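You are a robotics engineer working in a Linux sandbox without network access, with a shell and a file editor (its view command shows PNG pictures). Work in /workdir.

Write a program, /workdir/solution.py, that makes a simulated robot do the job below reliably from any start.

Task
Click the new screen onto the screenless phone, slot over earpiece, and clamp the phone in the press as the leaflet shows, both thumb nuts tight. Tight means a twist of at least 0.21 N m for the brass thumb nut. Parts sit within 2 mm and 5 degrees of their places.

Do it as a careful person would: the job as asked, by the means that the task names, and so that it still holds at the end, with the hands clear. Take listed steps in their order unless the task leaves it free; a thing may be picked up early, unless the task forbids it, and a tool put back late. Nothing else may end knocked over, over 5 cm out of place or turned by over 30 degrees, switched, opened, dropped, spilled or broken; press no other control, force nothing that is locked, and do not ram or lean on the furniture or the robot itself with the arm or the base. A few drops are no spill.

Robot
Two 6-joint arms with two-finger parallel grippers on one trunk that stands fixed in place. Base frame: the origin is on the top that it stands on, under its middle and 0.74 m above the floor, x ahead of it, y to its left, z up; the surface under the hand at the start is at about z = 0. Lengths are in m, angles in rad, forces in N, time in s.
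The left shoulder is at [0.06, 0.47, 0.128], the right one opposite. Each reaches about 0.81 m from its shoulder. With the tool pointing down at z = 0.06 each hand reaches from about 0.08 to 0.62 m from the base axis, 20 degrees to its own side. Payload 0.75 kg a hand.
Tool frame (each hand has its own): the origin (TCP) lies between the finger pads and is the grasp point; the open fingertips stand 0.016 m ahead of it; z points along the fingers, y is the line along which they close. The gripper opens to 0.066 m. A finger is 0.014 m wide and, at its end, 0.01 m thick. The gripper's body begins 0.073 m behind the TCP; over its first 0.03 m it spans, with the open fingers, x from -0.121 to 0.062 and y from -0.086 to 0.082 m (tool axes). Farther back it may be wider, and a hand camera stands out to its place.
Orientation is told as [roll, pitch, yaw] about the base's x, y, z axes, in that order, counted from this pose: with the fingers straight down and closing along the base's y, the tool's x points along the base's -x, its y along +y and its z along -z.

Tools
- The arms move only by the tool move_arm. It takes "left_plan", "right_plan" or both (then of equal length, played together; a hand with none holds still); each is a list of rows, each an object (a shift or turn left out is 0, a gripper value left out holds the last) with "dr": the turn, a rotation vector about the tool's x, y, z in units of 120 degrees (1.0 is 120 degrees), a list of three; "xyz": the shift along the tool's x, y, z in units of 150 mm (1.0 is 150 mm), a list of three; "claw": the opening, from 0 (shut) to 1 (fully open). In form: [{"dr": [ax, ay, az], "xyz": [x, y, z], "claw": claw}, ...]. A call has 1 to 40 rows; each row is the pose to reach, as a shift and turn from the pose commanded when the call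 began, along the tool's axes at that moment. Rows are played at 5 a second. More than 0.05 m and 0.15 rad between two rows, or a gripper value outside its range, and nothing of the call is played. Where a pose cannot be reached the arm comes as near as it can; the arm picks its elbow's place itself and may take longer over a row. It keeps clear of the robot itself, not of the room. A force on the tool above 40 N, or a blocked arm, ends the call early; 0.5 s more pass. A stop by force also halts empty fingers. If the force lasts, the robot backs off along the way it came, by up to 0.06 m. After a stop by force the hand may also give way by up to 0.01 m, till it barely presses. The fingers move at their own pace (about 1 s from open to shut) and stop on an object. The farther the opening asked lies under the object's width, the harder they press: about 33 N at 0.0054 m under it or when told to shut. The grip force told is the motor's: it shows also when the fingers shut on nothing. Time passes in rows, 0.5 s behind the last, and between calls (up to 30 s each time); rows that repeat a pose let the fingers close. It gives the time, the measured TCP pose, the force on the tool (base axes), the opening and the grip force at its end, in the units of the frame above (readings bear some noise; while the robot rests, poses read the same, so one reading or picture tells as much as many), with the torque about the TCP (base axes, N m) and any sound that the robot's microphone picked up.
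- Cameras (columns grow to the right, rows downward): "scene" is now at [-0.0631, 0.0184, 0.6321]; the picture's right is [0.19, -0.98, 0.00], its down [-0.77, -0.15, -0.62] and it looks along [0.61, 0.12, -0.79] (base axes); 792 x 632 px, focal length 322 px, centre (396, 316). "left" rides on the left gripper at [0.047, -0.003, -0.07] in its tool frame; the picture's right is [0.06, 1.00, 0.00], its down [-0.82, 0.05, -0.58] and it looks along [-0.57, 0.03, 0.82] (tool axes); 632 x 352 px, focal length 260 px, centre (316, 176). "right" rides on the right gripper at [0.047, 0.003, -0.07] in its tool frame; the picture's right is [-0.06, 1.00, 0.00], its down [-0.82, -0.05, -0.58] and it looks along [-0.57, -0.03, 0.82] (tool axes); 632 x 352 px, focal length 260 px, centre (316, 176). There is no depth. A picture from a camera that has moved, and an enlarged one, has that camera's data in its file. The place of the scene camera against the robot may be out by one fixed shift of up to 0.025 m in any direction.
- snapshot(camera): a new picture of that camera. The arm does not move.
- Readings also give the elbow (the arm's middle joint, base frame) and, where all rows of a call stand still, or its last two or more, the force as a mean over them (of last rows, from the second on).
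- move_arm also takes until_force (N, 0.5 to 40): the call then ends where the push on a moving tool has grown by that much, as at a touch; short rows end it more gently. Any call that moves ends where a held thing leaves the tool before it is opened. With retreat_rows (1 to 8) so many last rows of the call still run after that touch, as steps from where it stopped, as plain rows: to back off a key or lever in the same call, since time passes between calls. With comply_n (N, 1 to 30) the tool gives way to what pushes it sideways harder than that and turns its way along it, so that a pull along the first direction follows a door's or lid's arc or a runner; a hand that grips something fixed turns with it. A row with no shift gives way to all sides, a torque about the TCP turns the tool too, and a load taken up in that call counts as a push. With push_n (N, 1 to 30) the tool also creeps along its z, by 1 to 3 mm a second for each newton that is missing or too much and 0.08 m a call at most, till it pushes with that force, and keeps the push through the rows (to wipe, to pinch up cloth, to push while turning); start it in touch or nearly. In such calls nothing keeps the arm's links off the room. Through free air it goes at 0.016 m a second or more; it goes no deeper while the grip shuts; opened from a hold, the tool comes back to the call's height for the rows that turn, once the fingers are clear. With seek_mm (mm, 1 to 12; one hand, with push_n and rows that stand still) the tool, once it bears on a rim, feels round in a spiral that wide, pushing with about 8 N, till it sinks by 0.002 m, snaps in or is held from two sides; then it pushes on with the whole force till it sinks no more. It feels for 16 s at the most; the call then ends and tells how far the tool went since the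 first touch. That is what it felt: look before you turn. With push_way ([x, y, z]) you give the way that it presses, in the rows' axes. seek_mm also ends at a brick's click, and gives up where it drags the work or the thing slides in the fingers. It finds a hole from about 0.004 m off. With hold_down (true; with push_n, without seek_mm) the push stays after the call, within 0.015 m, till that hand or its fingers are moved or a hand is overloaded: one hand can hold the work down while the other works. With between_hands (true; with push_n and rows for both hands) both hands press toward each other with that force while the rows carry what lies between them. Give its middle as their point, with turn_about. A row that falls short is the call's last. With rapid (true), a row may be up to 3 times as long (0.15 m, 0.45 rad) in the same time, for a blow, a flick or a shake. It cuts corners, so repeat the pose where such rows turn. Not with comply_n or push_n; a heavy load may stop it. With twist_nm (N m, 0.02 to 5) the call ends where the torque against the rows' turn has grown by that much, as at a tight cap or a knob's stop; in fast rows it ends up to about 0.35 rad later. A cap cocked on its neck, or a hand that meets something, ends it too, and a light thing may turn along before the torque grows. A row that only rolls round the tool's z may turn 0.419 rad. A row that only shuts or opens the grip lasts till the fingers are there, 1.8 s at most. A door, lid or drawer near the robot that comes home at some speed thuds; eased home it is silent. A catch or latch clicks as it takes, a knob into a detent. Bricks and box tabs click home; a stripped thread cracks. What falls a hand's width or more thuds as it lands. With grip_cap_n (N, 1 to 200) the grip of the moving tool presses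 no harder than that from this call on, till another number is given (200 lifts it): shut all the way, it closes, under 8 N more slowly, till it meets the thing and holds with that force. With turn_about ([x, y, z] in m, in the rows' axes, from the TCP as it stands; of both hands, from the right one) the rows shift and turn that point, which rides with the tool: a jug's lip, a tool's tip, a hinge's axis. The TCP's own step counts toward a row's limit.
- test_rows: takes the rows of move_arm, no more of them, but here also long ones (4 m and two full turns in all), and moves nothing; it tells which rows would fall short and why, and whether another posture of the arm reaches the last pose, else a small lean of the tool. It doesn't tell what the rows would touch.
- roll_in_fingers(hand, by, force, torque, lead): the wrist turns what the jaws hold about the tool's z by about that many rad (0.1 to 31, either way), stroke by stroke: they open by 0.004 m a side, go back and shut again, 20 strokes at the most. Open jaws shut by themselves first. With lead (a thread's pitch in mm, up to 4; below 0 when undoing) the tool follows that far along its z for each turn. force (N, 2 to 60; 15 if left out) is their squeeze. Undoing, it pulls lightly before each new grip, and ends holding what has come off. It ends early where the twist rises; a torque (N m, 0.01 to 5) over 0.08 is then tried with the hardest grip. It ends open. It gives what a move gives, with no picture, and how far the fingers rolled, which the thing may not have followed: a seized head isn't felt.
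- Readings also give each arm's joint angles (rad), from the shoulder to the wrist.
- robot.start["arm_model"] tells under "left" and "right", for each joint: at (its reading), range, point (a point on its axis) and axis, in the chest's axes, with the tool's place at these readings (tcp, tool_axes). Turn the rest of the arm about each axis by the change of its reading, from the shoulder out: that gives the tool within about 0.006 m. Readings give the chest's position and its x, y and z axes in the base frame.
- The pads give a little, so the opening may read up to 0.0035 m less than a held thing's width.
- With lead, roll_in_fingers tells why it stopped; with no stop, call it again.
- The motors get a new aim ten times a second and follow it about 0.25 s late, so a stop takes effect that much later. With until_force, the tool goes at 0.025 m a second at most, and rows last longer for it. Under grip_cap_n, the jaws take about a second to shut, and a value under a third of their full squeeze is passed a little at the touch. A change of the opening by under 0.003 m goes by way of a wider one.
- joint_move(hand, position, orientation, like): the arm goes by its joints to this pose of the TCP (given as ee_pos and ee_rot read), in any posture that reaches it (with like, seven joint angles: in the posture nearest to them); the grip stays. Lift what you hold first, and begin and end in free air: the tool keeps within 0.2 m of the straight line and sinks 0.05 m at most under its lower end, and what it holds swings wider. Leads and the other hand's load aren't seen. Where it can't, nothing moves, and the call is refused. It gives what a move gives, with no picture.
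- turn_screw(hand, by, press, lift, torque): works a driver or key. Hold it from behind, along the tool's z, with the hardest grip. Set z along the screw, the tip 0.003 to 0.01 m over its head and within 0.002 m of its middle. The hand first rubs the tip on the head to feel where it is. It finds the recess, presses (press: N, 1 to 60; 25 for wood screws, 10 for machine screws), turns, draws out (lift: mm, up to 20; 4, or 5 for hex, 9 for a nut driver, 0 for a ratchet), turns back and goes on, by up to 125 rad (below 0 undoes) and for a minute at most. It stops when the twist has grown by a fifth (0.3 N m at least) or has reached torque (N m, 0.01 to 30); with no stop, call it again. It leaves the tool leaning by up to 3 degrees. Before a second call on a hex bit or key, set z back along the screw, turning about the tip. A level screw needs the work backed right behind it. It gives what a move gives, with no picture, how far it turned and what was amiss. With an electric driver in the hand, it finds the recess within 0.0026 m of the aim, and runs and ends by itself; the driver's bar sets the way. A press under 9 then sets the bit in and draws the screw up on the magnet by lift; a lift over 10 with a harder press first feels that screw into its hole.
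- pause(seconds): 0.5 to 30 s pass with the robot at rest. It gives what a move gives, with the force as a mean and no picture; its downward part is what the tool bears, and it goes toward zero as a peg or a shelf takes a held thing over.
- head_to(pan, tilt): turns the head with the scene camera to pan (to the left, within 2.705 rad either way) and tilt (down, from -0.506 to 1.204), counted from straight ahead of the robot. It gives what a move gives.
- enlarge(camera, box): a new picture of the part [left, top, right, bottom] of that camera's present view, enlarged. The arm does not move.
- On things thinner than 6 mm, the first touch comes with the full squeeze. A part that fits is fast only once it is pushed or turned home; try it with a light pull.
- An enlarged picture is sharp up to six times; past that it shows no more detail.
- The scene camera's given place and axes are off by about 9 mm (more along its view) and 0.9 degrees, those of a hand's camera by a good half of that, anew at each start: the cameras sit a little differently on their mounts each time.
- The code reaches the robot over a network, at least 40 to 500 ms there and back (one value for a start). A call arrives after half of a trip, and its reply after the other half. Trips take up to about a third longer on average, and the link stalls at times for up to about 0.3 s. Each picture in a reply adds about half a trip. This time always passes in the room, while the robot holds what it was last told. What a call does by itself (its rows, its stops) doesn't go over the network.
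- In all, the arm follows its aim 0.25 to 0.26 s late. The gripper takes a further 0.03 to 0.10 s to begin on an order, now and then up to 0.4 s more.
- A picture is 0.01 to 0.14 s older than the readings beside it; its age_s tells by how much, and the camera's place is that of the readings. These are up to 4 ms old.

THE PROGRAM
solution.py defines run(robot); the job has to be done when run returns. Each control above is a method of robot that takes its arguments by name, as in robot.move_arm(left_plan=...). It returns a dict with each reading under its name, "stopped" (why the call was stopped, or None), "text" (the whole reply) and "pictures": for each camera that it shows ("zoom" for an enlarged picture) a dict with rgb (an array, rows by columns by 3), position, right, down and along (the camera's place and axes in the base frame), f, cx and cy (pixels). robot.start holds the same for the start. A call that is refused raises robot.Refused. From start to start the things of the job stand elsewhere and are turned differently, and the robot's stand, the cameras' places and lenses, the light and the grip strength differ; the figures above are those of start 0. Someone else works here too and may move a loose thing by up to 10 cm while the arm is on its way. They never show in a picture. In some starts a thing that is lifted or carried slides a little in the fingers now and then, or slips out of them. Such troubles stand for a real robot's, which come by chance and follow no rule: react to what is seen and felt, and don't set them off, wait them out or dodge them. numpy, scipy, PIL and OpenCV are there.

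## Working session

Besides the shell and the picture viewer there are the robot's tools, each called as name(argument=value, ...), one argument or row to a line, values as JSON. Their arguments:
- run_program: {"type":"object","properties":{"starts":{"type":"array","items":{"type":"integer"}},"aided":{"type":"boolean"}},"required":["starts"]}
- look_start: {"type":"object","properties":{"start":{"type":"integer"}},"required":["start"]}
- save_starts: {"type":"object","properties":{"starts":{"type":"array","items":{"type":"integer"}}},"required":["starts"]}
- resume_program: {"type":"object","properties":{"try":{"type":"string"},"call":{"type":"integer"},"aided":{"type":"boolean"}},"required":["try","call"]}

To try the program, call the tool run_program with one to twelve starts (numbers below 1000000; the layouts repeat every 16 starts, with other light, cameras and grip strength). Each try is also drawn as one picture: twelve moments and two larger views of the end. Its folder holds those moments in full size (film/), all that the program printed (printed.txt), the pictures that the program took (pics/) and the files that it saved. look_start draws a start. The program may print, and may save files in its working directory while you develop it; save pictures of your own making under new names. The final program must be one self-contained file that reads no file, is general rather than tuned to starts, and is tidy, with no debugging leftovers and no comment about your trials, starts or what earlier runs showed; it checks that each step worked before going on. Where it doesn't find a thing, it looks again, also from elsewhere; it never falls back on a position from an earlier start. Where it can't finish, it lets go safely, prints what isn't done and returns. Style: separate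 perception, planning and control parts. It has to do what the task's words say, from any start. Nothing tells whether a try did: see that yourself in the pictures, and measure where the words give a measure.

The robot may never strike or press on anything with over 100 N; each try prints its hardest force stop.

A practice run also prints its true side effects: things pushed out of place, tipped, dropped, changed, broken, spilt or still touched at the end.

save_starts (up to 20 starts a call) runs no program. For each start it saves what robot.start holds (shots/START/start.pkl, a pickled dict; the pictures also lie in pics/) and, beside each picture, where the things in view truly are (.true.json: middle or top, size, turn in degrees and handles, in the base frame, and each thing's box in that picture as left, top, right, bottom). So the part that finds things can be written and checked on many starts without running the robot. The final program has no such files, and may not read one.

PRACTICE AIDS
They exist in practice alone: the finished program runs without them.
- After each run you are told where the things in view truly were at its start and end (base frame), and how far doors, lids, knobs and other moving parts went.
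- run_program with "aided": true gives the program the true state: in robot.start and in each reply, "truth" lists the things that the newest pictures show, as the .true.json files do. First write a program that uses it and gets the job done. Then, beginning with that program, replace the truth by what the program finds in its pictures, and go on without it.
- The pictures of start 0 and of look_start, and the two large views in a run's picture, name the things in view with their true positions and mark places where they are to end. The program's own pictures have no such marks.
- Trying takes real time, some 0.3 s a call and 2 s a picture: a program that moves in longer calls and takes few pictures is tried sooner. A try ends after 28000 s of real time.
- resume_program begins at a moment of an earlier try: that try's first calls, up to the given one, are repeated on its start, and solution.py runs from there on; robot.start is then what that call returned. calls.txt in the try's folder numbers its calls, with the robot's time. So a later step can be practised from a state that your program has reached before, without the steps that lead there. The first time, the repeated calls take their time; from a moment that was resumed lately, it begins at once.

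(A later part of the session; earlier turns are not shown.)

```bash
cd /workdir && cat src/d_bench.py src/e_control.py | head -c 29000
```

```text
class Trouble(Exception):
    """Something did not go as planned."""


def demand(condition, complaint):
    if not condition:
        raise Trouble(complaint)


def camera_pose(picture):
    u, _, v = np.linalg.svd(np.c_[picture['right'], picture['down'], picture['along']])
    T = pose(picture['position'])
    T[:3, :3] = u @ v
    return T


class Bench:
    """Keeps track of where the things are, with the scene camera and the hands' cameras."""

    PRESS_AREA = (0.15, 0.48, -0.3, 0.3)
    WHOLE_AREA = (-0.05, 0.62, -0.62, 0.62)
    TILTS = np.array([(18, 0, 0), (-18, 0, 0), (0, 15, 0), (0, -15, 0)]) * DEG
    NUT_TILTS = [tilt * DEG * np.array([np.cos(a), np.sin(a), 0]) for tilt, ways in ((180, 1), (90, 12), (28, 6), (155, 4))
                 for a in np.arange(ways) * 2 * np.pi / ways]
    SURE, LIKELY = 0.94, 0.68

    def __init__(self, robot, arms):
        self.robot, self.arms = robot, arms
        self.scene = Body('scene camera', local=camera_pose(robot.start['pictures']['scene']))
        self.overview = View(robot.start['pictures']['scene'], self.scene)
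        self.press = Body('press', press_shape())
        self.mould = Body('mould', mould_shape())
        self.phone = Body('phone', phone_shape())
        self.screen = Body('screen', screen_shape())
        self.pad = Body('pad', slab_shape(96.9, 28.0, 8, 'dark'))
        self.plate = Body('plate', slab_shape(99.85, 27.05, 10, 'red'))
        self.nuts = [Body('nut', nut_shape()) for _ in range(2)]
        self.loose = [self.mould, self.plate, self.pad, self.screen, self.phone] + self.nuts
        self.known = []
        self.stack = [self.press]
        self.fixtures = [Body('robot', robot_shape([arm.chain.shoulder for arm in arms]))]

    def blockers(self):
        return self.known + [body for arm in self.arms for body in arm.bulk]

    def around(self, points, without):
        """The things that may be near these points."""
        low, high = points.min(axis=0)[:2] - 0.14, points.max(axis=0)[:2] + 0.14
        return self.fixtures + [body for body in self.known if body not in without
                                and np.all((body.world[:2, 3] > low) & (body.world[:2, 3] < high))]

    def ground(self, points, without):
        """How high the things stand at these points' places, but for those left out."""
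        return np.max([body.tops(points) for body in self.around(points, without)], axis=0)

    def room(self, points, without):
        """How far points keep from the table and from the things, but for those left out."""
        return min(points[:, 2].min(), *(body.distance(points) for body in self.around(points, without)))

    def lay_flat(self, part):
        """Set a part that seems to lie level right on what is under it."""
        T = part.world
        heights = self.ground(apply(T, part.shape.sole(5 * MM)), [part])
        fall, ray = T[2, 3] - heights.max(), (self.scene.world - T)[:3, 3]
        most_tilt, most_fall = (2.5 * DEG, 4.5 * MM) if part.shape.symmetry else (7 * DEG, 6.5 * MM)
        if tilt_of(T) < most_tilt and abs(fall) < most_fall:
            if np.mean(heights > heights.max() - 0.5 * MM) > 0.5:
                part.local = flat(*(T[:3, 3] - ray * fall / ray[2]), yaw_of(T))

    # ----- pictures -----

    def new_overview(self):
        self.overview = View(self.robot.snapshot(camera='scene')['pictures']['scene'], self.scene)

    def zoom(self, T, shape, margin=25 * MM):
        """An enlarged scene picture round a shape at a pose."""
        pixels = self.overview.project(apply(T, np.vstack(shape.corners)))[0]
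        size = self.overview.size
        border = margin * self.overview.f / norm(T[:3, 3] - self.scene.world[:3, 3])
        box = size * np.clip(((np.ptp(pixels, axis=0) + 2 * border) / size).max(), 1 / 6, 1)
        corner = np.clip((pixels.min(axis=0) + pixels.max(axis=0) - box) / 2, 0, size - box)
        reply = self.robot.enlarge(camera='scene', box=[int(v) for v in np.r_[corner, corner + box]])
        return View(reply['pictures']['zoom'], self.scene)

    # ----- finding things from afar -----

    def survey(self):
        """Find the press and the loose parts. Their known heights correct the scene camera."""
        self.new_overview()
        views = {self.press: self.find_press()}
        for part in self.loose:
            views[part] = self.find(part)
        self.level_scene({body: view for body, view in views.items() if view is not None})
        for part, mat in ((self.screen, mat_shape(22, -8, (0, -86), 50)), (self.pad, mat_shape(0, 0, np.array([-1, 0, 1]) * RIB_SPACING / MM, 77))):
            if part in self.known and abs(part.world[2, 3] - RIB_TOP) < 5 * MM:
                self.fixtures.append(Body('mat', mat, level_over(part, 0)))
        for part in self.known[1:]:
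            self.lay_flat(part)

    def find_press(self):
        found = []
        for _, T in candidates(self.overview, self.press.shape, 0, self.PRESS_AREA, 4):
            self.press.local, given = T, self.scene.local.copy()
            view = self.zoom(T, self.press.shape, 35 * MM)
            fit = Fit([(view, self.press)], {self.press: spread(12, 18, 0.8, 4)}, []).search((6, 3, 1.5)).refine()
            found.append((fit.agreement(), self.press.local, view))
            if fit.agreement() > 0.7:
                break
        agreement, self.press.local, view = max(found, key=lambda item: item[0], default=(0, None, None))
        demand(agreement > 0.5, 'the press is not to be seen')
        self.known.append(self.press)
        self.move_all(raised(np.eye(4), -self.press.world[2, 3]))
        return view

    def move_all(self, change):
        for body in [self.scene] + self.known + self.fixtures[1:]:
            if body.parent is None:
                body.local = change @ body.local

    def level_scene(self, views):
        """Tilt and lift the whole scene so that the things that lie flat come level and to their heights."""
        rows, misses, normals = [], [], []
        for body in views:
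            x, y, z = body.world[:3, 3]
            height = 0 if body is self.press or body in self.nuts else RIB_TOP
            if body is not self.mould and tilt_of(body.world) < 3 * DEG and abs(z - height) < 10 * MM:
                weight = 0.3 if body in self.nuts else 1.0
                rows.append(weight * np.array([1, y, -x]))
                misses.append(weight * (height - z))
                normals += [] if body in self.nuts else [body.world[:2, 2]]
        nx, ny = np.median(normals or [(0, 0)], axis=0)
        rows, misses = np.vstack([*rows, (0, 0.6, 0), (0, 0, 0.6)]), np.r_[misses, 0.6 * ny, -0.6 * nx]
        lift, roll, pitch = np.linalg.lstsq(rows, misses, rcond=None)[0]
        self.move_all(pose((0, 0, lift), (roll, pitch, 0)))
        self.press.local = level_over(self.press, self.press.world[2, 3])
        Fit([(views[self.press], self.press)], {self.press: spread(2, 1.5, 0.1, 0.5)}, self.blockers()).refine()
        self.move_all(raised(np.eye(4), -self.press.world[2, 3]))

    def beside_plate(self):
        """The dark pad is easily lost in a shadow. Where the overview is dark beside the plate, it may lie there."""
        found = []
        for side in (-1, 1) if self.plate in self.known and self.plate not in self.stack else ():
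            guess = Body('pad', self.pad.shape, self.plate.world @ pose((0, side * RIB_SPACING, 0)))
            found += [guess.local] if colour_share(self.overview, guess, []) > 0.4 else []
        return found

    def places(self, part, view, area, fallen):
        """Where a part may lie by its colours: on the bench and, if it may have fallen, on the press or against it."""
        found = candidates(view, part.shape, 2 * MM if part in self.nuts else RIB_TOP - 4 * MM, area, 10)
        found = [item for item in found if not self.taken(view, item[1], part)][:4]
        x, y = self.press.world[:2, 3]
        for height in (26 * MM, 46 * MM) if fallen else ():
            found += candidates(view, part.shape, height, (x - 0.07, x + 0.07, y - 0.13, y + 0.13), 1)
        for tilt in np.array([30, -30, 55, -55]) * DEG if fallen and part.shape.symmetry else ():
            height = abs(np.sin(tilt)) * part.shape.width / 2 + 3 * MM
            found += candidates(view, part.shape, height, (x - 0.1, x + 0.1, y - 0.13, y + 0.13), 1, tilt)
        found = sorted((item for item in found if not self.taken(view, item[1], part)), key=lambda item: -item[0])
        return [T for score, T in found if score > 0.4 * found[0][0]]

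    def guesses(self, part, close, area, fallen):
        """Views, poses and their spreads from which to fit a part: first as its colours suggest, then tilted."""
        shape, seen = part.shape, []
        for T in self.beside_plate() if part is self.pad and close is None else ():
            seen.append((self.zoom(T, shape, 35 * MM), T))
            for sigma in (spread(1.5, 1.5, 0.5, 0.5), spread(6, 4, 2, 4)):
                yield *seen[-1], sigma
        for T in self.places(part, close or self.overview, area, fallen):
            views = [view for view, other in seen if norm((T - other)[:2, 3]) < 30 * MM]
            seen.append((close or (views[0] if views else self.zoom(T, shape, 35 * MM)), T))
            for tilt in (2, 9):
                yield *seen[-1], spread(8, 8, tilt, 5) if shape.symmetry else spread(5, 5, tilt / 2, 0.01)
        middle = pose((0, 0, 0.6 * shape.top))
        for (view, T), turn in product(seen[:3], self.TILTS if shape.symmetry else self.NUT_TILTS):
            turned, ray = T @ middle @ pose(turn=turn) @ inv(middle), (view.camera.world - T)[:3, 3]
            T = shifted(turned, ray * (max(shape.lowest(T) - 0.14 * shape.length, 1 * MM) - shape.lowest(turned)) / ray[2])
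            yield view, T, spread(8, 8, 9, 7) if shape.symmetry else spread(4, 4, 8, 0.01)

    def match(self, part, view, sigma, fallen):
        """Fit a part from where it is put. Gives how well its edges agree, less if it seems not to rest on anything."""
        fit = Fit([(view, part)], {part: sigma}, self.blockers()).search((6, 3, 1.5)).refine()
        least = 0.5 if part in self.nuts and view.camera is not self.scene else 0.35
        if len(fit.sights[0].edges) < least * len(part.shape.edges) or colour_share(view, part, self.blockers()) < 0.25:
            return 0.0
        if part in self.nuts and any(norm((part.world - nut.world)[:2, 3]) < 26 * MM for nut in self.nuts if nut in self.known):
            return 0.0
        top = apply(raised(part.world, part.shape.top), part.shape.sole())
        if np.mean(np.max([body.tops(top) for body in self.stack], axis=0) > top[:, 2] + 3 * MM) > 0.3:
            return 0.0
        bearing, doubt = (part.shape.sole(), 2 * MM) if part.shape.symmetry else (np.vstack(part.shape.corners), 7 * MM)
        gap = self.room(apply(part.world, bearing), [part]) if fallen else 0.0
        return fit.agreement() - 0.12 * ramp(abs(gap), doubt, doubt + 4 * MM)

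    def find(self, part, close=None, area=WHOLE_AREA, fallen=False):
        """Look for a loose part in the overview or in a hand's view. Gives the view that shows it, or None."""
        self.forget(part)
        best = (self.LIKELY, part.local, None)
        for count, (view, part.local, sigma) in enumerate(self.guesses(part, close, area, fallen)):
            best = max(best, (self.match(part, view, sigma, fallen), part.local, view), key=lambda item: item[0])
            if best[0] > self.SURE - count * (0.005 if fallen else 0.03) and best[2] is not None:
                break
        _, part.local, view = best
        if view is not None:
            self.known.append(part)
        return view

    def taken(self, view, T, part):
        """Whether what a view shows at this place is the robot, or a part that could be mistaken for the given one."""
        rivals = self.nuts + [body for body in (self.phone, self.screen) if body not in self.stack] if part in self.nuts else []
        eye, top = view.camera.world[:3, 3], apply(T, (0, 0, part.shape.top))
        behind = eye + (top - eye) * eye[2] / (eye - top)[2]
        return hidden(behind[None], eye, self.fixtures[:1] + [body for body in rivals if body in self.known])[0]

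    def forget(self, part):
        part.attach(None)
        self.known = [body for body in self.known if body is not part]
        self.stack = [body for body in self.stack if body is not part]

    def is_bare(self, T, shape):
        """Whether the overview shows nothing but the table where a shape would lie."""
        x, y = shape.length / 2 + 10 * MM, shape.width / 2 + 20 * MM
        grid = [(a, b, 0) for a in np.linspace(-x, x, 21) for b in np.linspace(-y, y, 11)]
        pixels = self.overview.project(apply(T, grid))[0]
        if not self.overview.inside(pixels).all():
            return False
        u, v = pixels.round().astype(int).T
        return np.mean(sum(self.overview.colour(name)[v, u] for name in ('grey', 'dark', 'green', 'red', 'brass'))) < 0.02

    # ----- measuring from nearby -----

    def sight_part(self, arm, part, wide):
        """Measure the hand against a part that lies before it. Tells whether the part is there."""
        view = arm.picture()
        for search in sorted({wide, True}):
            free = {arm.hand: spread(10, 8, 3, 3) if search else spread(2, 2, 0.7, 0.7)}
            fit = Fit([(view, part)], free, self.blockers())
            if search:
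                fit.search((8, 4, 2))
            off = fit.refine().offset()
            if fit.agreement() > 0.6 and norm(off[:3]) < 20 * MM and norm(off[3:]) < 9 * DEG:
                arm.learn()
                return True
            fit.undo()
        return False

    @staticmethod
    def shows(view, body):
        return bool(view.inside(view.project(body.world[:3, 3])[0]))

    def align_with_arm(self, arm):
        """Remove the scene camera's sideways error, from a hand's look at the press."""
        view, read = arm.picture(), arm.hand.world
        pairs = [(view, body) for body in self.known if self.shows(view, body)]
        best = (0, None)
        for shift in [(0, 0)] + [(x, y) for x in (-0.018, 0.018) for y in (-0.018, 0.018)]:
            arm.hand.local = shifted(read, (*shift, 0))
            fit = Fit(pairs, {arm.hand: spread(14, 8, 3, 3)}, self.blockers()).search((10, 5, 2.5)).refine()
            best = max(best, (fit.agreement(self.press), arm.hand.local), key=lambda item: item[0])
            if best[0] > 0.7:
                break
        if best[0] < 0.5:
            arm.hand.local = read
            return False
        change = pose((*(read - best[1])[:2, 3], 0))
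        self.move_all(change)
        arm.hand.local = change @ best[1]
        arm.learn()
        return True

    def sight_nut(self, arm, nut):
        """Measure the hand against the press, and how high a nut stands on its stud."""
        close, far = arm.picture(), self.zoom(self.press.world, self.press.shape, 10 * MM)
        below = [body for body in self.stack if body is not nut]
        height = spread(0.1, 3, 0.1, 0.01)
        for guides in ([], below + [nut], below):
            before = [(body, body.local) for body in (arm.hand, nut, self.scene)]
            if guides:
                Fit([(far, nut)], {nut: height}, self.blockers()).search((2.5, 1.2))
                Fit([(close, body) for body in guides], {arm.hand: spread(5, 5, 2, 2)}, self.blockers()).search().refine()
                Fit([(close, nut), (far, nut)], {nut: height}, self.blockers()).search((2.5, 1.2))
            free = {arm.hand: spread(2, 2, 0.7, 0.7), self.scene: spread(0.1, 0.1, 0.02, 0.02), nut: height / 3}
            fit = Fit([(view, body) for view in (close, far) for body in below + [nut]], free, self.blockers())
            fit.refine((2.0, 1.2, 0.8, 0.5, 0.5))
            if fit.agreement(nut, close) > 0.75 and (fit.overall(close, below) or 0) > 0.55:
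                arm.learn()
                return True
            for body, local in before:
                body.local = local
        return False

    def sight_held(self, arm, part):
        """Measure how a part lies in the fingers. Tells whether it is there."""
        fit = Fit([(arm.picture(), part)], {part: self.slack(part)}, self.blockers()).search((5, 2.5, 1.2)).refine()
        if fit.agreement() < 0.55:
            fit.undo()
        return fit.agreement() >= 0.55

    @staticmethod
    def slack(part):
        return spread(4.5, 4, 5, 3) if part.shape.symmetry else spread(3.5, 3.5, 5, 0.01)

    def sight_fallen(self, arm, part):
        """Measure a part that lies anyhow: against the hand first, and then both against the scene."""
        part.attach(arm.hand)
        seen = self.sight_stack(arm, part, True, part)
        part.attach(None)
        self.lay_flat(part)
        return seen

    def sight_stack(self, arm, part, wide, focus=None):
        """Measure the hand, and a part that is held or lies there, against the press and what is on it."""
        focus = focus or self.press
        close, far = arm.picture(), self.zoom(focus.world, focus.shape, (10 if focus is self.press else 35) * MM)
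        below = [body for body in self.stack if body is not part]
        for search in sorted({wide, True}):
            before = [(body, body.local) for body in [arm.hand, part, self.scene] + below]
            if search:
                own = self.slack(part)
                if part.rides_on(arm.hand):
                    Fit([(close, part)], {part: own}, self.blockers()).search((5, 2.5, 1.2)).refine()
                pairs = [(close, body) for body in below] + ([(far, part)] if part.rides_on(arm.hand) else [])
                Fit(pairs, {arm.hand: spread(7, 6, 2, 2)}, self.blockers()).search((6, 3, 1.5)).refine()
                if not part.rides_on(arm.hand):
                    Fit([(close, part), (far, part)], {part: own}, self.blockers()).search((5, 2.5, 1.2))
            free = {arm.hand: spread(2, 2, 0.7, 0.7) if search else spread(0.5, 0.3, 0.2, 0.2),
                    self.scene: spread(0.1, 0.1, 0.02, 0.02),
                    part: spread(1, 1, 1, 0.7 if part.shape.symmetry else 0.01)}
            free.update({body: spread(0.3, 0.05, 0.03, 0.2 if body.shape.symmetry else 0.01) for body in below[1:]})
            fit = Fit([(view, body) for view in (close, far) for body in below + [part]], free, self.blockers())
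            fit.refine((2.0, 1.2, 0.8, 0.5, 0.5))
            ties = [share for share in (fit.overall(close, below), fit.overall(far, [part])) if share is not None]
            if fit.agreement(part, close) > 0.55 and ties and min(ties) > 0.45:
                arm.learn()
                return True
            for body, local in before:
                body.local = local
        return False


# =============================================================================
# Control
# =============================================================================

DOWN = np.diag([-1.0, 1.0, -1.0, 1.0])
JOINTS = [0, 1, 3, 4, 5, 6]
WAIST, SHOULDER, FOREARM, PITCH, ROLL = 0, 1, 3, 4, 5
TRAVEL_HEIGHT = 0.115


class Chain:
    """The kinematics of one arm."""

    def __init__(self, start, side):
        model, chest = start['arm_model'][side], np.array(start['chest position'])
        self.at = np.array(model['at'])[JOINTS]
        self.limits = np.array(model['range'])[JOINTS]
        self.points = np.array(model['point'])[JOINTS] + chest
        self.axes = np.array(model['axis'])[JOINTS]
        self.axes /= np.linalg.norm(self.axes, axis=1, keepdims=True)
        self.home = pose(model['tcp'] + chest, Rotation.from_matrix(np.array(model['tool_axes']).T).as_rotvec())
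        self.shoulder = self.points[SHOULDER]
        self.clockwise = -np.sign(self.axes[ROLL, 2])
        self.wrist = apply(inv(self.home), self.points[PITCH])

    def forward(self, q):
        """The tool's pose and its Jacobian, in the tool's axes."""
        T, points, axes = np.eye(4), [], []
        for point, axis, angle in zip(self.points, self.axes, q - self.at):
            points.append(apply(T, point))
            axes.append(T[:3, :3] @ axis)
            turn = pose(turn=axis * angle)
            turn[:3, 3] = point - turn[:3, :3] @ point
            T = T @ turn
        T, axes = T @ self.home, np.array(axes)
        return T, np.vstack([(np.cross(axes, T[:3, 3] - points) @ T[:3, :3]).T, (axes @ T[:3, :3]).T])

    def pose(self, q):
        return self.forward(q)[0]

    def inverse(self, T, q=None):
        q = self.guess(T) if q is None else q.copy()
        for _ in range(30):
            now, J = self.forward(q)
            miss = between(now, T)
            if norm(miss) < 1e-6:
                break
            step = np.linalg.solve(J.T @ J + 1e-5 * np.eye(6), J.T @ miss)
            q += step * min(1, 0.4 / np.abs(step).max())
        return q

    def guess(self, T):
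        """The start posture, with the waist and the roll turned toward a pose."""
        (x0, y0), (x1, y1) = (self.points[PITCH] - self.shoulder)[:2], (apply(T, self.wrist) - self.shoulder)[:2]
        swing = wrap(np.arctan2(y1, x1) - np.arctan2(y0, x0))
        q = self.at.copy()
        q[WAIST] += swing * np.sign(self.axes[WAIST, 2])
        q[ROLL] = wrap(q[ROLL] - self.clockwise * (yaw_of(T) - yaw_of(self.home) - swing))
        return q

    def stretch(self, T):
        """The distance from the shoulder to the wrist with the tool at a pose."""
        return norm(apply(T, self.wrist) - self.shoulder)

    def radius(self, q):
        return norm((self.pose(q)[:3, 3] - self.shoulder)[:2])


class HandError:
    """Learns how the true hand differs from its reading: by joint offsets, a shift, and a local rest."""

    OFFSETS = np.array([0.012, 0.012, 0.012, 0.025, 0.025, 0.04])
    LOCAL, OLD, NEW = spread(2, 2, 0.7, 0.7), spread(1.5, 1.5, 0.6, 0.6), spread(0.02, 0.02, 0.01, 0.01)

    def __init__(self, chain):
        self.chain = chain
        self.places, self.errors, self.weights = [], [], None

    def describe(self, q):
        T, J = self.chain.forward(q)
        return q, np.c_[J * self.OFFSETS, np.vstack([T[:3, :3].T * 5 * MM, np.zeros((3, 3))])]

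    def covariance(self, a, b):
        return a[1] @ b[1].T + np.exp(-(norm(a[0] - b[0]) / 0.5) ** 2) * np.diag(self.LOCAL ** 2)

    def learn(self, q, error):
        older = [k for k, place in enumerate(self.places) if norm(place[0] - q) > 0.06][-25:]
        self.places = [self.places[k] for k in older] + [self.describe(q)]
        self.errors = [self.errors[k] for k in older] + [error]
        K = np.block([[self.covariance(a, b) for b in self.places] for a in self.places])
        noise = np.concatenate([self.OLD] * len(older) + [self.NEW])
        self.weights = np.linalg.solve(K + np.diag(noise ** 2), np.concatenate(self.errors))

    def at(self, q):
        if not self.places:
            return np.zeros(6)
        here = self.describe(q)
        return np.hstack([self.covariance(here, place) for place in self.places]) @ self.weights


class Arm:
    """Moves one soft arm so that its true hand comes to the pose asked for.

    The joints sag, stick and then jump. Each aim therefore leads its joint by
    the friction, and fine moves are repeated until the readings are right.
    """

    JUMP, BIAS = 0.002, np.array([3, 6, 6, 5, 5, 4]) * 1e-3
    PUSHING = 18.0

    def __init__(self, robot, side, sounds):
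        self.robot, self.side, self.sounds = robot, side, sounds
        self.chain = Chain(robot.start, side)
        self.error = HandError(self.chain)
        self.hand = Body('hand', gripper_shape())
        self.blades = [Body('blade', blade_shape(k), parent=self.hand) for k in (-1, 1)]
        self.bulk = [self.hand] + self.blades
        self.q = np.array(robot.start[side + '_joint angles'])[JOINTS]
        self.reply = None
        self.read(robot.start)
        self.aim, self.bias, self.load = self.q.copy(), np.zeros(6), 0.0
        self.camera = Body('camera', parent=self.hand)
        self.camera.put(camera_pose(robot.start['pictures'][side]))
        self.mount = self.camera.local
        self.finger_views = []
        self.calibrate_camera(View(robot.start['pictures'][side], self.camera))
        self.parked = False

    # ----- readings -----

    def read(self, reply):
        if reply is not self.reply:
            self.sounds += re.findall('[a-z]+', reply.get('heard') or '')
        self.reply = reply
        turn = Rotation.from_euler('xyz', reply[self.side + '_ee_rot']).as_rotvec()
        self.q = self.chain.inverse(pose(reply[self.side + '_ee_pos'], turn) @ DOWN,
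                                    np.array(reply[self.side + '_joint angles'])[JOINTS])
        self.gap = reply[self.side + '_finger_gap']
        self.hand.local = self.true_pose(self.q)
        for k, blade in zip((-1, 1), self.blades):
            blade.local = pose((0, k * self.gap / 2, 0))

    def true_pose(self, q):
        return moved(self.chain.pose(q), self.error.at(q))

    def joints_for(self, T, near=None):
        q = self.chain.inverse(T, near)
        for _ in range(3):
            q = self.chain.inverse(T @ inv(moved(np.eye(4), self.error.at(q))), q)
        return q

    def learn(self):
        """Take the hand's present, measured pose as true."""
        self.error.learn(self.q, between(self.chain.pose(self.q), self.hand.world))

    def picture(self):
        return View(self.robot.snapshot(camera=self.side)['pictures'][self.side], self.camera)

    def calibrate_camera(self, view):
        """Find how the camera sits on the hand, from the fingers that it sees."""
        fingers = [Body('finger', finger_shape(k), blade.local, self.hand) for k, blade in zip((-1, 1), self.blades)]
        self.finger_views += [(view, finger) for finger in fingers]
        self.camera.local = self.mount
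        Fit(self.finger_views, {self.camera: spread(4.5, 5, 0.35, 0.35)}, []).search((4, 2, 1)).refine()

    # ----- moves -----

    def sag(self, q):
        T = self.chain.pose(q)
        outward = (T[:3, 3] - self.chain.shoulder)[:2]
        lean = T[:2, 2] @ outward / norm(outward)
        shoulder = (42 + 6.5 * self.load) * norm(outward) - 2.5
        return np.array([0, shoulder, 8.5 + 0.8 * self.load, 0, 8 * lean, 0]) * 1e-3 + self.bias

    def friction(self, q):
        return np.array([2.3, 3.5 + 23 * self.chain.radius(q), 7.5, 3.5, 4, 4]) * 1e-3

    def command(self, control, **arguments):
        try:
            self.read(control(**arguments))
        except self.robot.Refused as refusal:
            raise Trouble('the %s arm refused a move (%s)' % (self.side, refusal))

    def play(self, aims, claw=None, **options):
        """Send joint aims as rows. Tells whether they ran to their end; a stop is a trouble unless the options ask for one."""
        self.parked = False
        for k in range(0, len(aims), 40):
            origin, rows = self.chain.pose(self.aim), []
            for aim in aims[k:k + 40]:
                step = between(origin, self.chain.pose(aim))
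                rows.append({'xyz': (step[:3] / 0.15).tolist(), 'dr': (step[3:] / (120 * DEG)).tolist()})
            if claw is not None:
                rows[0]['claw'] = claw
            self.command(self.robot.move_arm, **{self.side + '_plan': rows}, **options)
            self.aim = aim
            stop = self.reply['stopped'] or ('out of reach' in self.reply['text'] and 'out of reach')
            if stop:
                self.rest()
                demand(options, 'the %s arm was %s' % (self.side, stop.split(';')[0]))
                return False
        return True

    def move_by_joints(self, aim):
        """Set the aim outright. Rows only shift it."""
        T = self.chain.pose(aim)
        self.command(self.robot.joint_move, hand=self.side, position=T[:3, 3].tolist(),
                     orientation=Rotation.from_matrix((T @ DOWN)[:3, :3]).as_euler('xyz').tolist(),
                     like=list(self.reply[self.side + '_joint angles']))
        self.aim = aim

    def rest(self):
        """After a stop, whose place is not told: aim so that the arm stays where it is."""
        self.aim = self.q.copy()
        self.move_by_joints(self.q - self.sag(self.q))

    def spaced(self, aims, stride):
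        """The aims with others between them, so that no row is too long."""
        out, last = [], self.aim
        for aim in aims:
            step = between(self.chain.pose(last), self.chain.pose(aim))
            count = int(max(norm(step[:3]) / stride, norm(step[3:]) / 0.12, np.abs(aim - last).max() / 0.12)) + 1
            out += [last + (aim - last) * (k + 1) / count for k in range(count)]
            last = aim
        return out

    def follow(self, way, stride, claw=None, rest=True, **options):
        """Go along joint readings. At the end the aim lets the joints rest, unless they are to push on."""
        aims, anchor, sense = [], self.q, np.zeros(6)
        for q in way:
            moves = 
```

```bash
cd /workdir && cat src/d_bench.py src/e_control.py | tail -c +29001; cat dev/debug.py
```

```text
np.abs(q - anchor) > 0.0012
            sense, anchor = np.where(moves, np.sign(q - anchor), sense), np.where(moves, q, anchor)
            aims.append(q - self.sag(q) + sense * self.friction(q))
        last = way[-1] - self.sag(way[-1]) if rest else aims[-1]
        self.play(self.spaced(aims, stride) + [aims[-1], last], claw, **options)

    def line(self, start, target, stride):
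        """Joint readings along the straight way from a posture to a pose."""
        origin, way = self.true_pose(start), [start]
        step = between(origin, target)
        count = int(max(norm(step[:3]) / stride, norm(step[3:]) / 0.1)) + 1
        for k in range(count):
            way.append(self.joints_for(moved(origin, step * (k + 1) / count), way[-1]))
        return way[1:]

    def go(self, *targets, stride=14 * MM, **options):
        """Go straight to each pose in turn."""
        way = [self.q]
        for target in targets:
            way += self.line(way[-1], target, stride)
        self.follow(way[1:], 30 * MM, **options)

    def travel(self, *targets, claw=None, lack=lambda T: TRAVEL_HEIGHT - T[2, 3]):
        """Up, over the poses and clear of the mast, and down to the last. lack(pose) tells how much higher the way must lie."""
        def lifted(T):
            return raised(T, max(lack(T), 0))

        up = self.line(self.q, lifted(self.hand.world), 10 * MM)
        tops = [self.joints_for(lifted(T)) for T in targets]
        across = [up[-1]]
        for goal in [self.clear_of_mast(q) for q in across + tops] + tops[-1:]:
            across += list(np.linspace(across[-1], goal, int(np.abs(goal - across[-1]).max() / 0.02) + 2)[1:])
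        across = [self.joints_for(lifted(self.true_pose(q)), q) for q in self.thinned(across)]
        self.follow(self.thinned([self.q] + up) + across + self.line(tops[-1], targets[-1], 20 * MM), 45 * MM, claw)

    def thinned(self, way):
        """The way after its first posture, with as few rows as a calm pace allows."""
        out = [way[0]]
        for q, after in zip(way[1:], way[2:]):
            step = between(self.chain.pose(out[-1]), self.chain.pose(after))
            if norm(step[:3]) > 32 * MM or norm(step[3:]) > 0.115:
                out.append(q)
        return out[1:] + [way[-1]]

    def clear_of_mast(self, q):
        q = q.copy()
        while norm(self.chain.pose(q)[:2, 3]) < 0.21:
            q[WAIST] -= 0.02
        return q

    def park(self):
        """Go out of the way, to where the arm hides nothing."""
        if not self.parked:
            place = pose((0.3, self.chain.shoulder[1], 0.22)) @ DOWN
            if self.hand.world[2, 3] < 0.2:
                self.travel(place)
            self.move_by_joints(self.chain.inverse(place))
            self.parked = True

    def nudge(self, miss):
        """Lessen miss(q), a vector in m, with the joints that promise most for their jumps."""
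        now = miss(self.q)
        J = np.array([miss(self.q + 1e-3 * unit) - now for unit in np.eye(6)]).T / 1e-3
        options = []
        for chosen in list(product((False, True), repeat=6))[1:]:
            step, part = np.zeros(6), J[:, chosen]
            step[list(chosen)] = -np.linalg.solve(part.T @ part + 4e-4 * np.eye(sum(chosen)), part.T @ now)
            if np.all(np.abs(step[list(chosen)]) > 0.0013):
                options.append((norm(now + J @ step) ** 2 + norm(part * self.JUMP) ** 2, step))
        if options:
            step = min(options, key=lambda option: option[0])[1]
            goal = self.q + step
            self.follow([goal], 30 * MM)
            self.bias = np.clip(self.bias + 0.2 * (step != 0) * np.clip(self.q - goal, -0.005, 0.005), -self.BIAS, self.BIAS)

    def settle(self, miss, good, tries):
        """Nudge until good(miss) holds, but do not keep pushing on something."""
        for _ in range(tries):
            if good(miss(self.q)) or norm(self.reply[self.side + '_force']) > self.PUSHING:
                return
            self.nudge(miss)

    def by_shoulder(self, q, height):
        """The posture that lies higher by the shoulder's turn alone."""
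        return q - np.eye(6)[SHOULDER] * height / self.chain.radius(q)

    def sink(self, depth, **options):
        """Go down by the shoulder alone, while the other joints stick where they are."""
        self.follow([self.by_shoulder(self.q, -depth * k) for k in (0.3, 0.65, 1)], 30 * MM, **options)

    def wipe(self, shift, force):
        """Press down on what is just below, and keep pressing along a level shift."""
        way = self.line(self.q, shifted(self.hand.world, shift), max(3.5 * MM, norm(shift) / 26))
        down = -self.chain.pose(self.aim)[2, :3]
        self.follow([self.q] * 9 + way, 30 * MM, push_n=force, push_way=down.tolist())
        self.rest()

    @property
    def wound(self):
        """How far the wrist is rolled from its middle, clockwise from above."""
        return self.chain.clockwise * self.q[ROLL]

    @property
    def roll_lag(self):
        """How far the wrist's roll trails its aim, clockwise from above."""
        return self.chain.clockwise * self.aim[ROLL] - self.wound

    def roll_to(self, angle, gap=None, **options):
        """Turn the hand about its own axis, after opening to a gap if one is given. Tells whether it got there."""
        turn = np.eye(6)[ROLL] * (self.chain.clockwise * angle - self.aim[ROLL])
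        aims = list(np.linspace(self.aim, self.aim + turn, int(norm(turn) / 0.4) + 2))
        return self.play(aims if gap else aims[1:], gap and gap / FULL_GAP, **options)

    def grip(self, gap):
        """Open to a gap, or shut with 0."""
        self.play([self.aim], claw=min(gap / FULL_GAP, 1.0))




# ---- development only ----
import pickle as _pickle, time as _time, os as _os, traceback as _tb, sys as _sys
import warnings as _w; _w.simplefilter('ignore', UserWarning)
np.set_printoptions(precision=2, suppress=True, linewidth=200)
_n = {'calls': 0, 'pic': 0, 't0': _time.time()}
_log = []
_pics = []
def _say(*a):
    with open('log.txt', 'a') as f: print('[%3d %4.0fs]' % (_n['calls'], _time.time() - _n['t0']), *a, file=f)
_print = print
def print(*a, **k):
    if k: return _print(*a, **k)
    _print(*a); _say(*a)
def _p(T):
    r = Rotation.from_matrix(T[:3, :3]).as_euler('xyz', degrees=True)
    return '(%.1f %.1f %.1f | %.1f %.1f %.1f)' % (*(T[:3, 3] * 1e3), *r)
def _d(v):
    return '(%.2f %.2f %.2f | %.2f %.2f %.2f)' % (*(v[:3] * 1e3), *(v[3:] / DEG))
class _Robot:
    def __init__(s, r): s._r = r; s.start = r.start; s.Refused = r.Refused
    def __getattr__(s, k):
        if k.startswith('_'): raise AttributeError(k)
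        f = getattr(s._r, k)
        def g(**kw):
            out = f(**kw); _n['calls'] += 1
            t = out.get('text', '')
            if k in ('snapshot', 'enlarge'): _pics.append(out); del _pics[:-2]
            extra = [l for l in t.split('\n') if not l.startswith(('clock', 'left_', 'right_', 'chest', 'head pan', 'left joints allow', 'right joints allow', 'stops so far'))]
            if out.get('stopped') or out.get('heard') or (k not in ('snapshot', 'enlarge') and any(extra)): _say('   ', k, 'stopped:', out.get('stopped'), extra)
            return out
        return g
def _draw(fit, tag):
    views = []
    for v, _ in fit.pairs:
        if v not in views: views.append(v)
    ims = []
    for v in views:
        im = cv2.resize(np.clip(v.rgb[:, :, ::-1], 0, 255).astype(np.uint8), None, fx=1.5, fy=1.5, interpolation=cv2.INTER_CUBIC)
        for s in fit.sights:
            if s.view is v:
                good = (s.trust > 0) & (np.abs(s.misses()) < np.maximum(0.9, 0.35 * s.per_mm))
                for p, g in zip(s.pixels, good):
                    q = (p + 0.5) * 1.5 - 0.5
                    cv2.circle(im, (int(q[0] * 16), int(q[1] * 16)), 16, (255, 255, 0) if g else (255, 0, 255), -1, cv2.LINE_AA, 4)
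        ims.append(im)
    w = max(i.shape[1] for i in ims)
    cv2.imwrite('fit_%03d_%s.jpg' % (_n['calls'], tag), np.vstack([np.pad(i, ((0, 0), (0, w - i.shape[1]), (0, 0))) for i in ims]), [1, 88])
_last = {}
def _wrap(cls, name, after=None, before=None):
    f = getattr(cls, name)
    def g(self, *a, **k):
        b = before(self, *a, **k) if before else None
        out = f(self, *a, **k)
        if after: after(self, out, b, *a, **k)
        return out
    setattr(cls, name, g)
_wrap(Fit, 'refine', lambda s, o, b, *a, **k: _last.update(fit=s))
def _agree(fit):
    return ' '.join('%s%s:%.2f/%d' % ('c.' if s.view.camera.parent else 'f.', s.body.name, s.agreement(), len(s.edges)) for s in fit.sights if len(s.edges) >= 8)
def _sight_before(s, arm, *a, **k):
    part = a[0] if a else None
    return arm.hand.world.copy(), (part.local.copy() if part else None)
def _sight_after(tag):
    def f(s, out, b, arm, *a, **k):
        fit = _last['fit']; _draw(fit, tag); part = a[0] if a else None
        _say(tag, part.name if part else '', out, k, 'hand moved', _d(between(b[0], arm.hand.world)), 'err', _d(arm.error.at(arm.q)))
        _say('      ', _agree(fit))
        if tag == 'nut': _say('       nut in press', _p(inv(s.press.world) @ part.world), 'moved', _d(between(b[1], part.local)))
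        if tag == 'stack':
            _say('       part moved', _d(between(b[1], part.local)), 'in press', _p(inv(s.press.world) @ part.world), 'in hand', _p(DOWN @ inv(arm.hand.world) @ part.world))
            far = [v for v, _ in fit.pairs if v.camera is s.scene]; close = [v for v, _ in fit.pairs if v.camera is not s.scene]
            if far and out and False:
                T0 = part.world.copy(); f2 = Fit([(far[0], part)] + [(far[0], x) for x in s.stack if x is not part], {part: spread(20, 20, 5, 5 if part.shape.symmetry else .01), s.scene: spread(5, 5, 1, 1)}, s.blockers()).refine((1, .8, .5, .5))
                _say('       scene-only shift (base)', (part.world - T0)[:3, 3] * 1e3, 'rot', between(T0, part.world)[3:] / DEG); f2.undo()
        if tag == 'part':
            _say('       tip in part', apply(inv(part.world) @ arm.hand.world, FINGER_TIP) * 1e3)
    return f
_wrap(Bench, 'sight_part', _sight_after('part'), _sight_before)
_wrap(Bench, 'sight_stack', _sight_after('stack'), _sight_before)
_wrap(Bench, 'sight_nut', _sight_after('nut'), _sight_before)
_wrap(Bench, 'align_with_arm', _sight_after('align'), _sight_before)
_wrap(Bench, 'find', lambda s, o, b, part, *a, **k: (_draw(_last['fit'], 'find') if o is not None else 0, _say('find', part.name, o is not None, _p(part.world), _agree(_last['fit']))))
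_wrap(Bench, 'survey', lambda s, o, b: [_say('  ', x.name, _p(x.world)) for x in s.known])
def _played(s, out, b, aims, claw=None, **k):
    _log.append((s.side, _n['calls'], _sys._getframe(2).f_code.co_name, np.array(aims), s.q.copy(), s.bias.copy(), s.reply[s.side + '_force']))
    _say('   ', s.side[0], '/'.join(_sys._getframe(i).f_code.co_name for i in (2, 3, 4, 5) if _sys._getframe(i).f_code.co_name not in ('g', 'follow', '_dropping_play')), len(aims), 'rows; at', _p(s.hand.world @ DOWN), 'lag', np.round((s.q - s.aim - s.sag(s.q)) * 1e3, 1), 'F', s.reply[s.side + '_force'], 'Tz', s.reply[s.side + '_torque'][2], 'gap %.1f' % (s.gap * 1e3))
_wrap(Arm, 'play', _played)
_wrap(Planner, 'best', lambda s, o, b, part, *a, **k: _say('plan', part.name, None if o is None else ('%.2f' % o.cost, o.arm.side, 'grasp', _p(o.grasp @ DOWN), 'goal', _p(o.goal))))
_wrap(Turner, 'twist', lambda s, o, b, arm: _say('      twist %.2f wound %.3f lag %.3f Tz %.2f' % (o, arm.wound, arm.roll_lag, arm.reply[arm.side + '_torque'][2])))
_wrap(Turner, 'turn_on', lambda s, o, b, nut, *a, **k: _say('TURN', s.bench.nuts.index(nut), a, '%.2f' % o, 'S' if s.clicked() else 'p', 'z %.2f' % (nut.world[2, 3] * 1e3)))
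def _save(job, k):
    robots = [(o, o.robot) for o in [job, job.bench] + job.arms]
    for o, _ in robots: o.robot = None
    keep = job.bench.overview._maps; job.bench.overview._maps = {}
    for a in job.arms:
        a.reply = {x: y for x, y in a.reply.items() if x != 'pictures'}
        for v, _ in a.finger_views: v._maps = {}
    class P(_pickle.Pickler):
        def reducer_override(s, o):
            if isinstance(o, type) and o.__name__ in globals() and globals()[o.__name__] is o and o.__module__ == Job.__module__: return eval, (o.__name__,)
            return NotImplemented
    with open('state_%d.pkl' % k, 'wb') as f: P(f).dump(job)
    for o, r in robots: o.robot = r
    _say('=== saved state', k, 'at call', _n['calls'])
def _keep_before(s, arm, part, wide=False, *a):
    if wide and part.rides_on(arm.hand) and not a and part.name == 'nut':
        _save(_last['job'], 1000 + _n['calls']); return 1000 + _n['calls']
def _keep_after(s, out, b, arm, part, *a):
    if b: _pickle.dump(([{'pictures': p['pictures']} for p in _pics], arm.side, arm.hand.world, part.world), open('pics_%d.pkl' % b, 'wb'))
_wrap(Bench, 'sight_held', lambda s, o, b, arm, part: (_draw(_last['fit'], 'held'), _say('held', part.name, o, _agree(_last['fit']), 'moved', _d(between(b[1], part.local)), 'in hand', _p(DOWN @ part.local))), _sight_before)
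def _load(path, robot):
    class U(_pickle.Unpickler):
        def find_class(s, m, n):
            if n == 'eval': return lambda x: globals()[x]
            return super().find_class(m, n)
    job = U(open(path, 'rb')).load()
    for o in [job, job.bench] + job.arms: o.robot = robot
    return job
def run(robot):
    robot = _Robot(robot); first = 0
    if RESUME:
        job = _load('/workdir/runs/%s/state_%d.pkl' % RESUME[:2], robot); first = RESUME[1]; _n['calls'] = RESUME[2]
        job.planner = Planner(job.bench, job.arms)
        for n in job.bench.nuts: n.shape = nut_shape()
        if not hasattr(job, 'sounds'):
            job.sounds = ['snap']
            for a in job.arms: a.sounds = job.sounds; a.load = 0.0; a.hand.shape = gripper_shape()
            for n in job.bench.nuts: n.shape = nut_shape()
        for a in job.arms: a.chain.clockwise = -np.sign(a.chain.axes[ROLL, 2])
        job.handler = Handler(job.arms, job.bench, job.planner, job.clicked)
        job.turner = Turner(job.bench, job.planner, job.handler)
    else:
        job = Job(robot)
        for a in job.arms: _say(a.side, 'mount', _d(between(a.mount, a.camera.local)))
    _last['job'] = job
    try:
        if 'experiment' in globals(): first = experiment(job)
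        if first is None: return
        for k, (name, step) in enumerate(job.steps()):
            if k < first or k > LAST: continue
            _say('=== step', k, name); step(); _save(job, k + 1)
        if LAST > 50: job.withdraw()
    except Trouble:
        print(_tb.format_exc()); job.withdraw()
    except Exception:
        print(_tb.format_exc())
    finally:
        print('SOUNDS', job.sounds, 'calls', _n['calls'], 'real %.0f' % (_time.time() - _n['t0']))
        _pickle.dump(_log, open('log.pkl', 'wb'))
```

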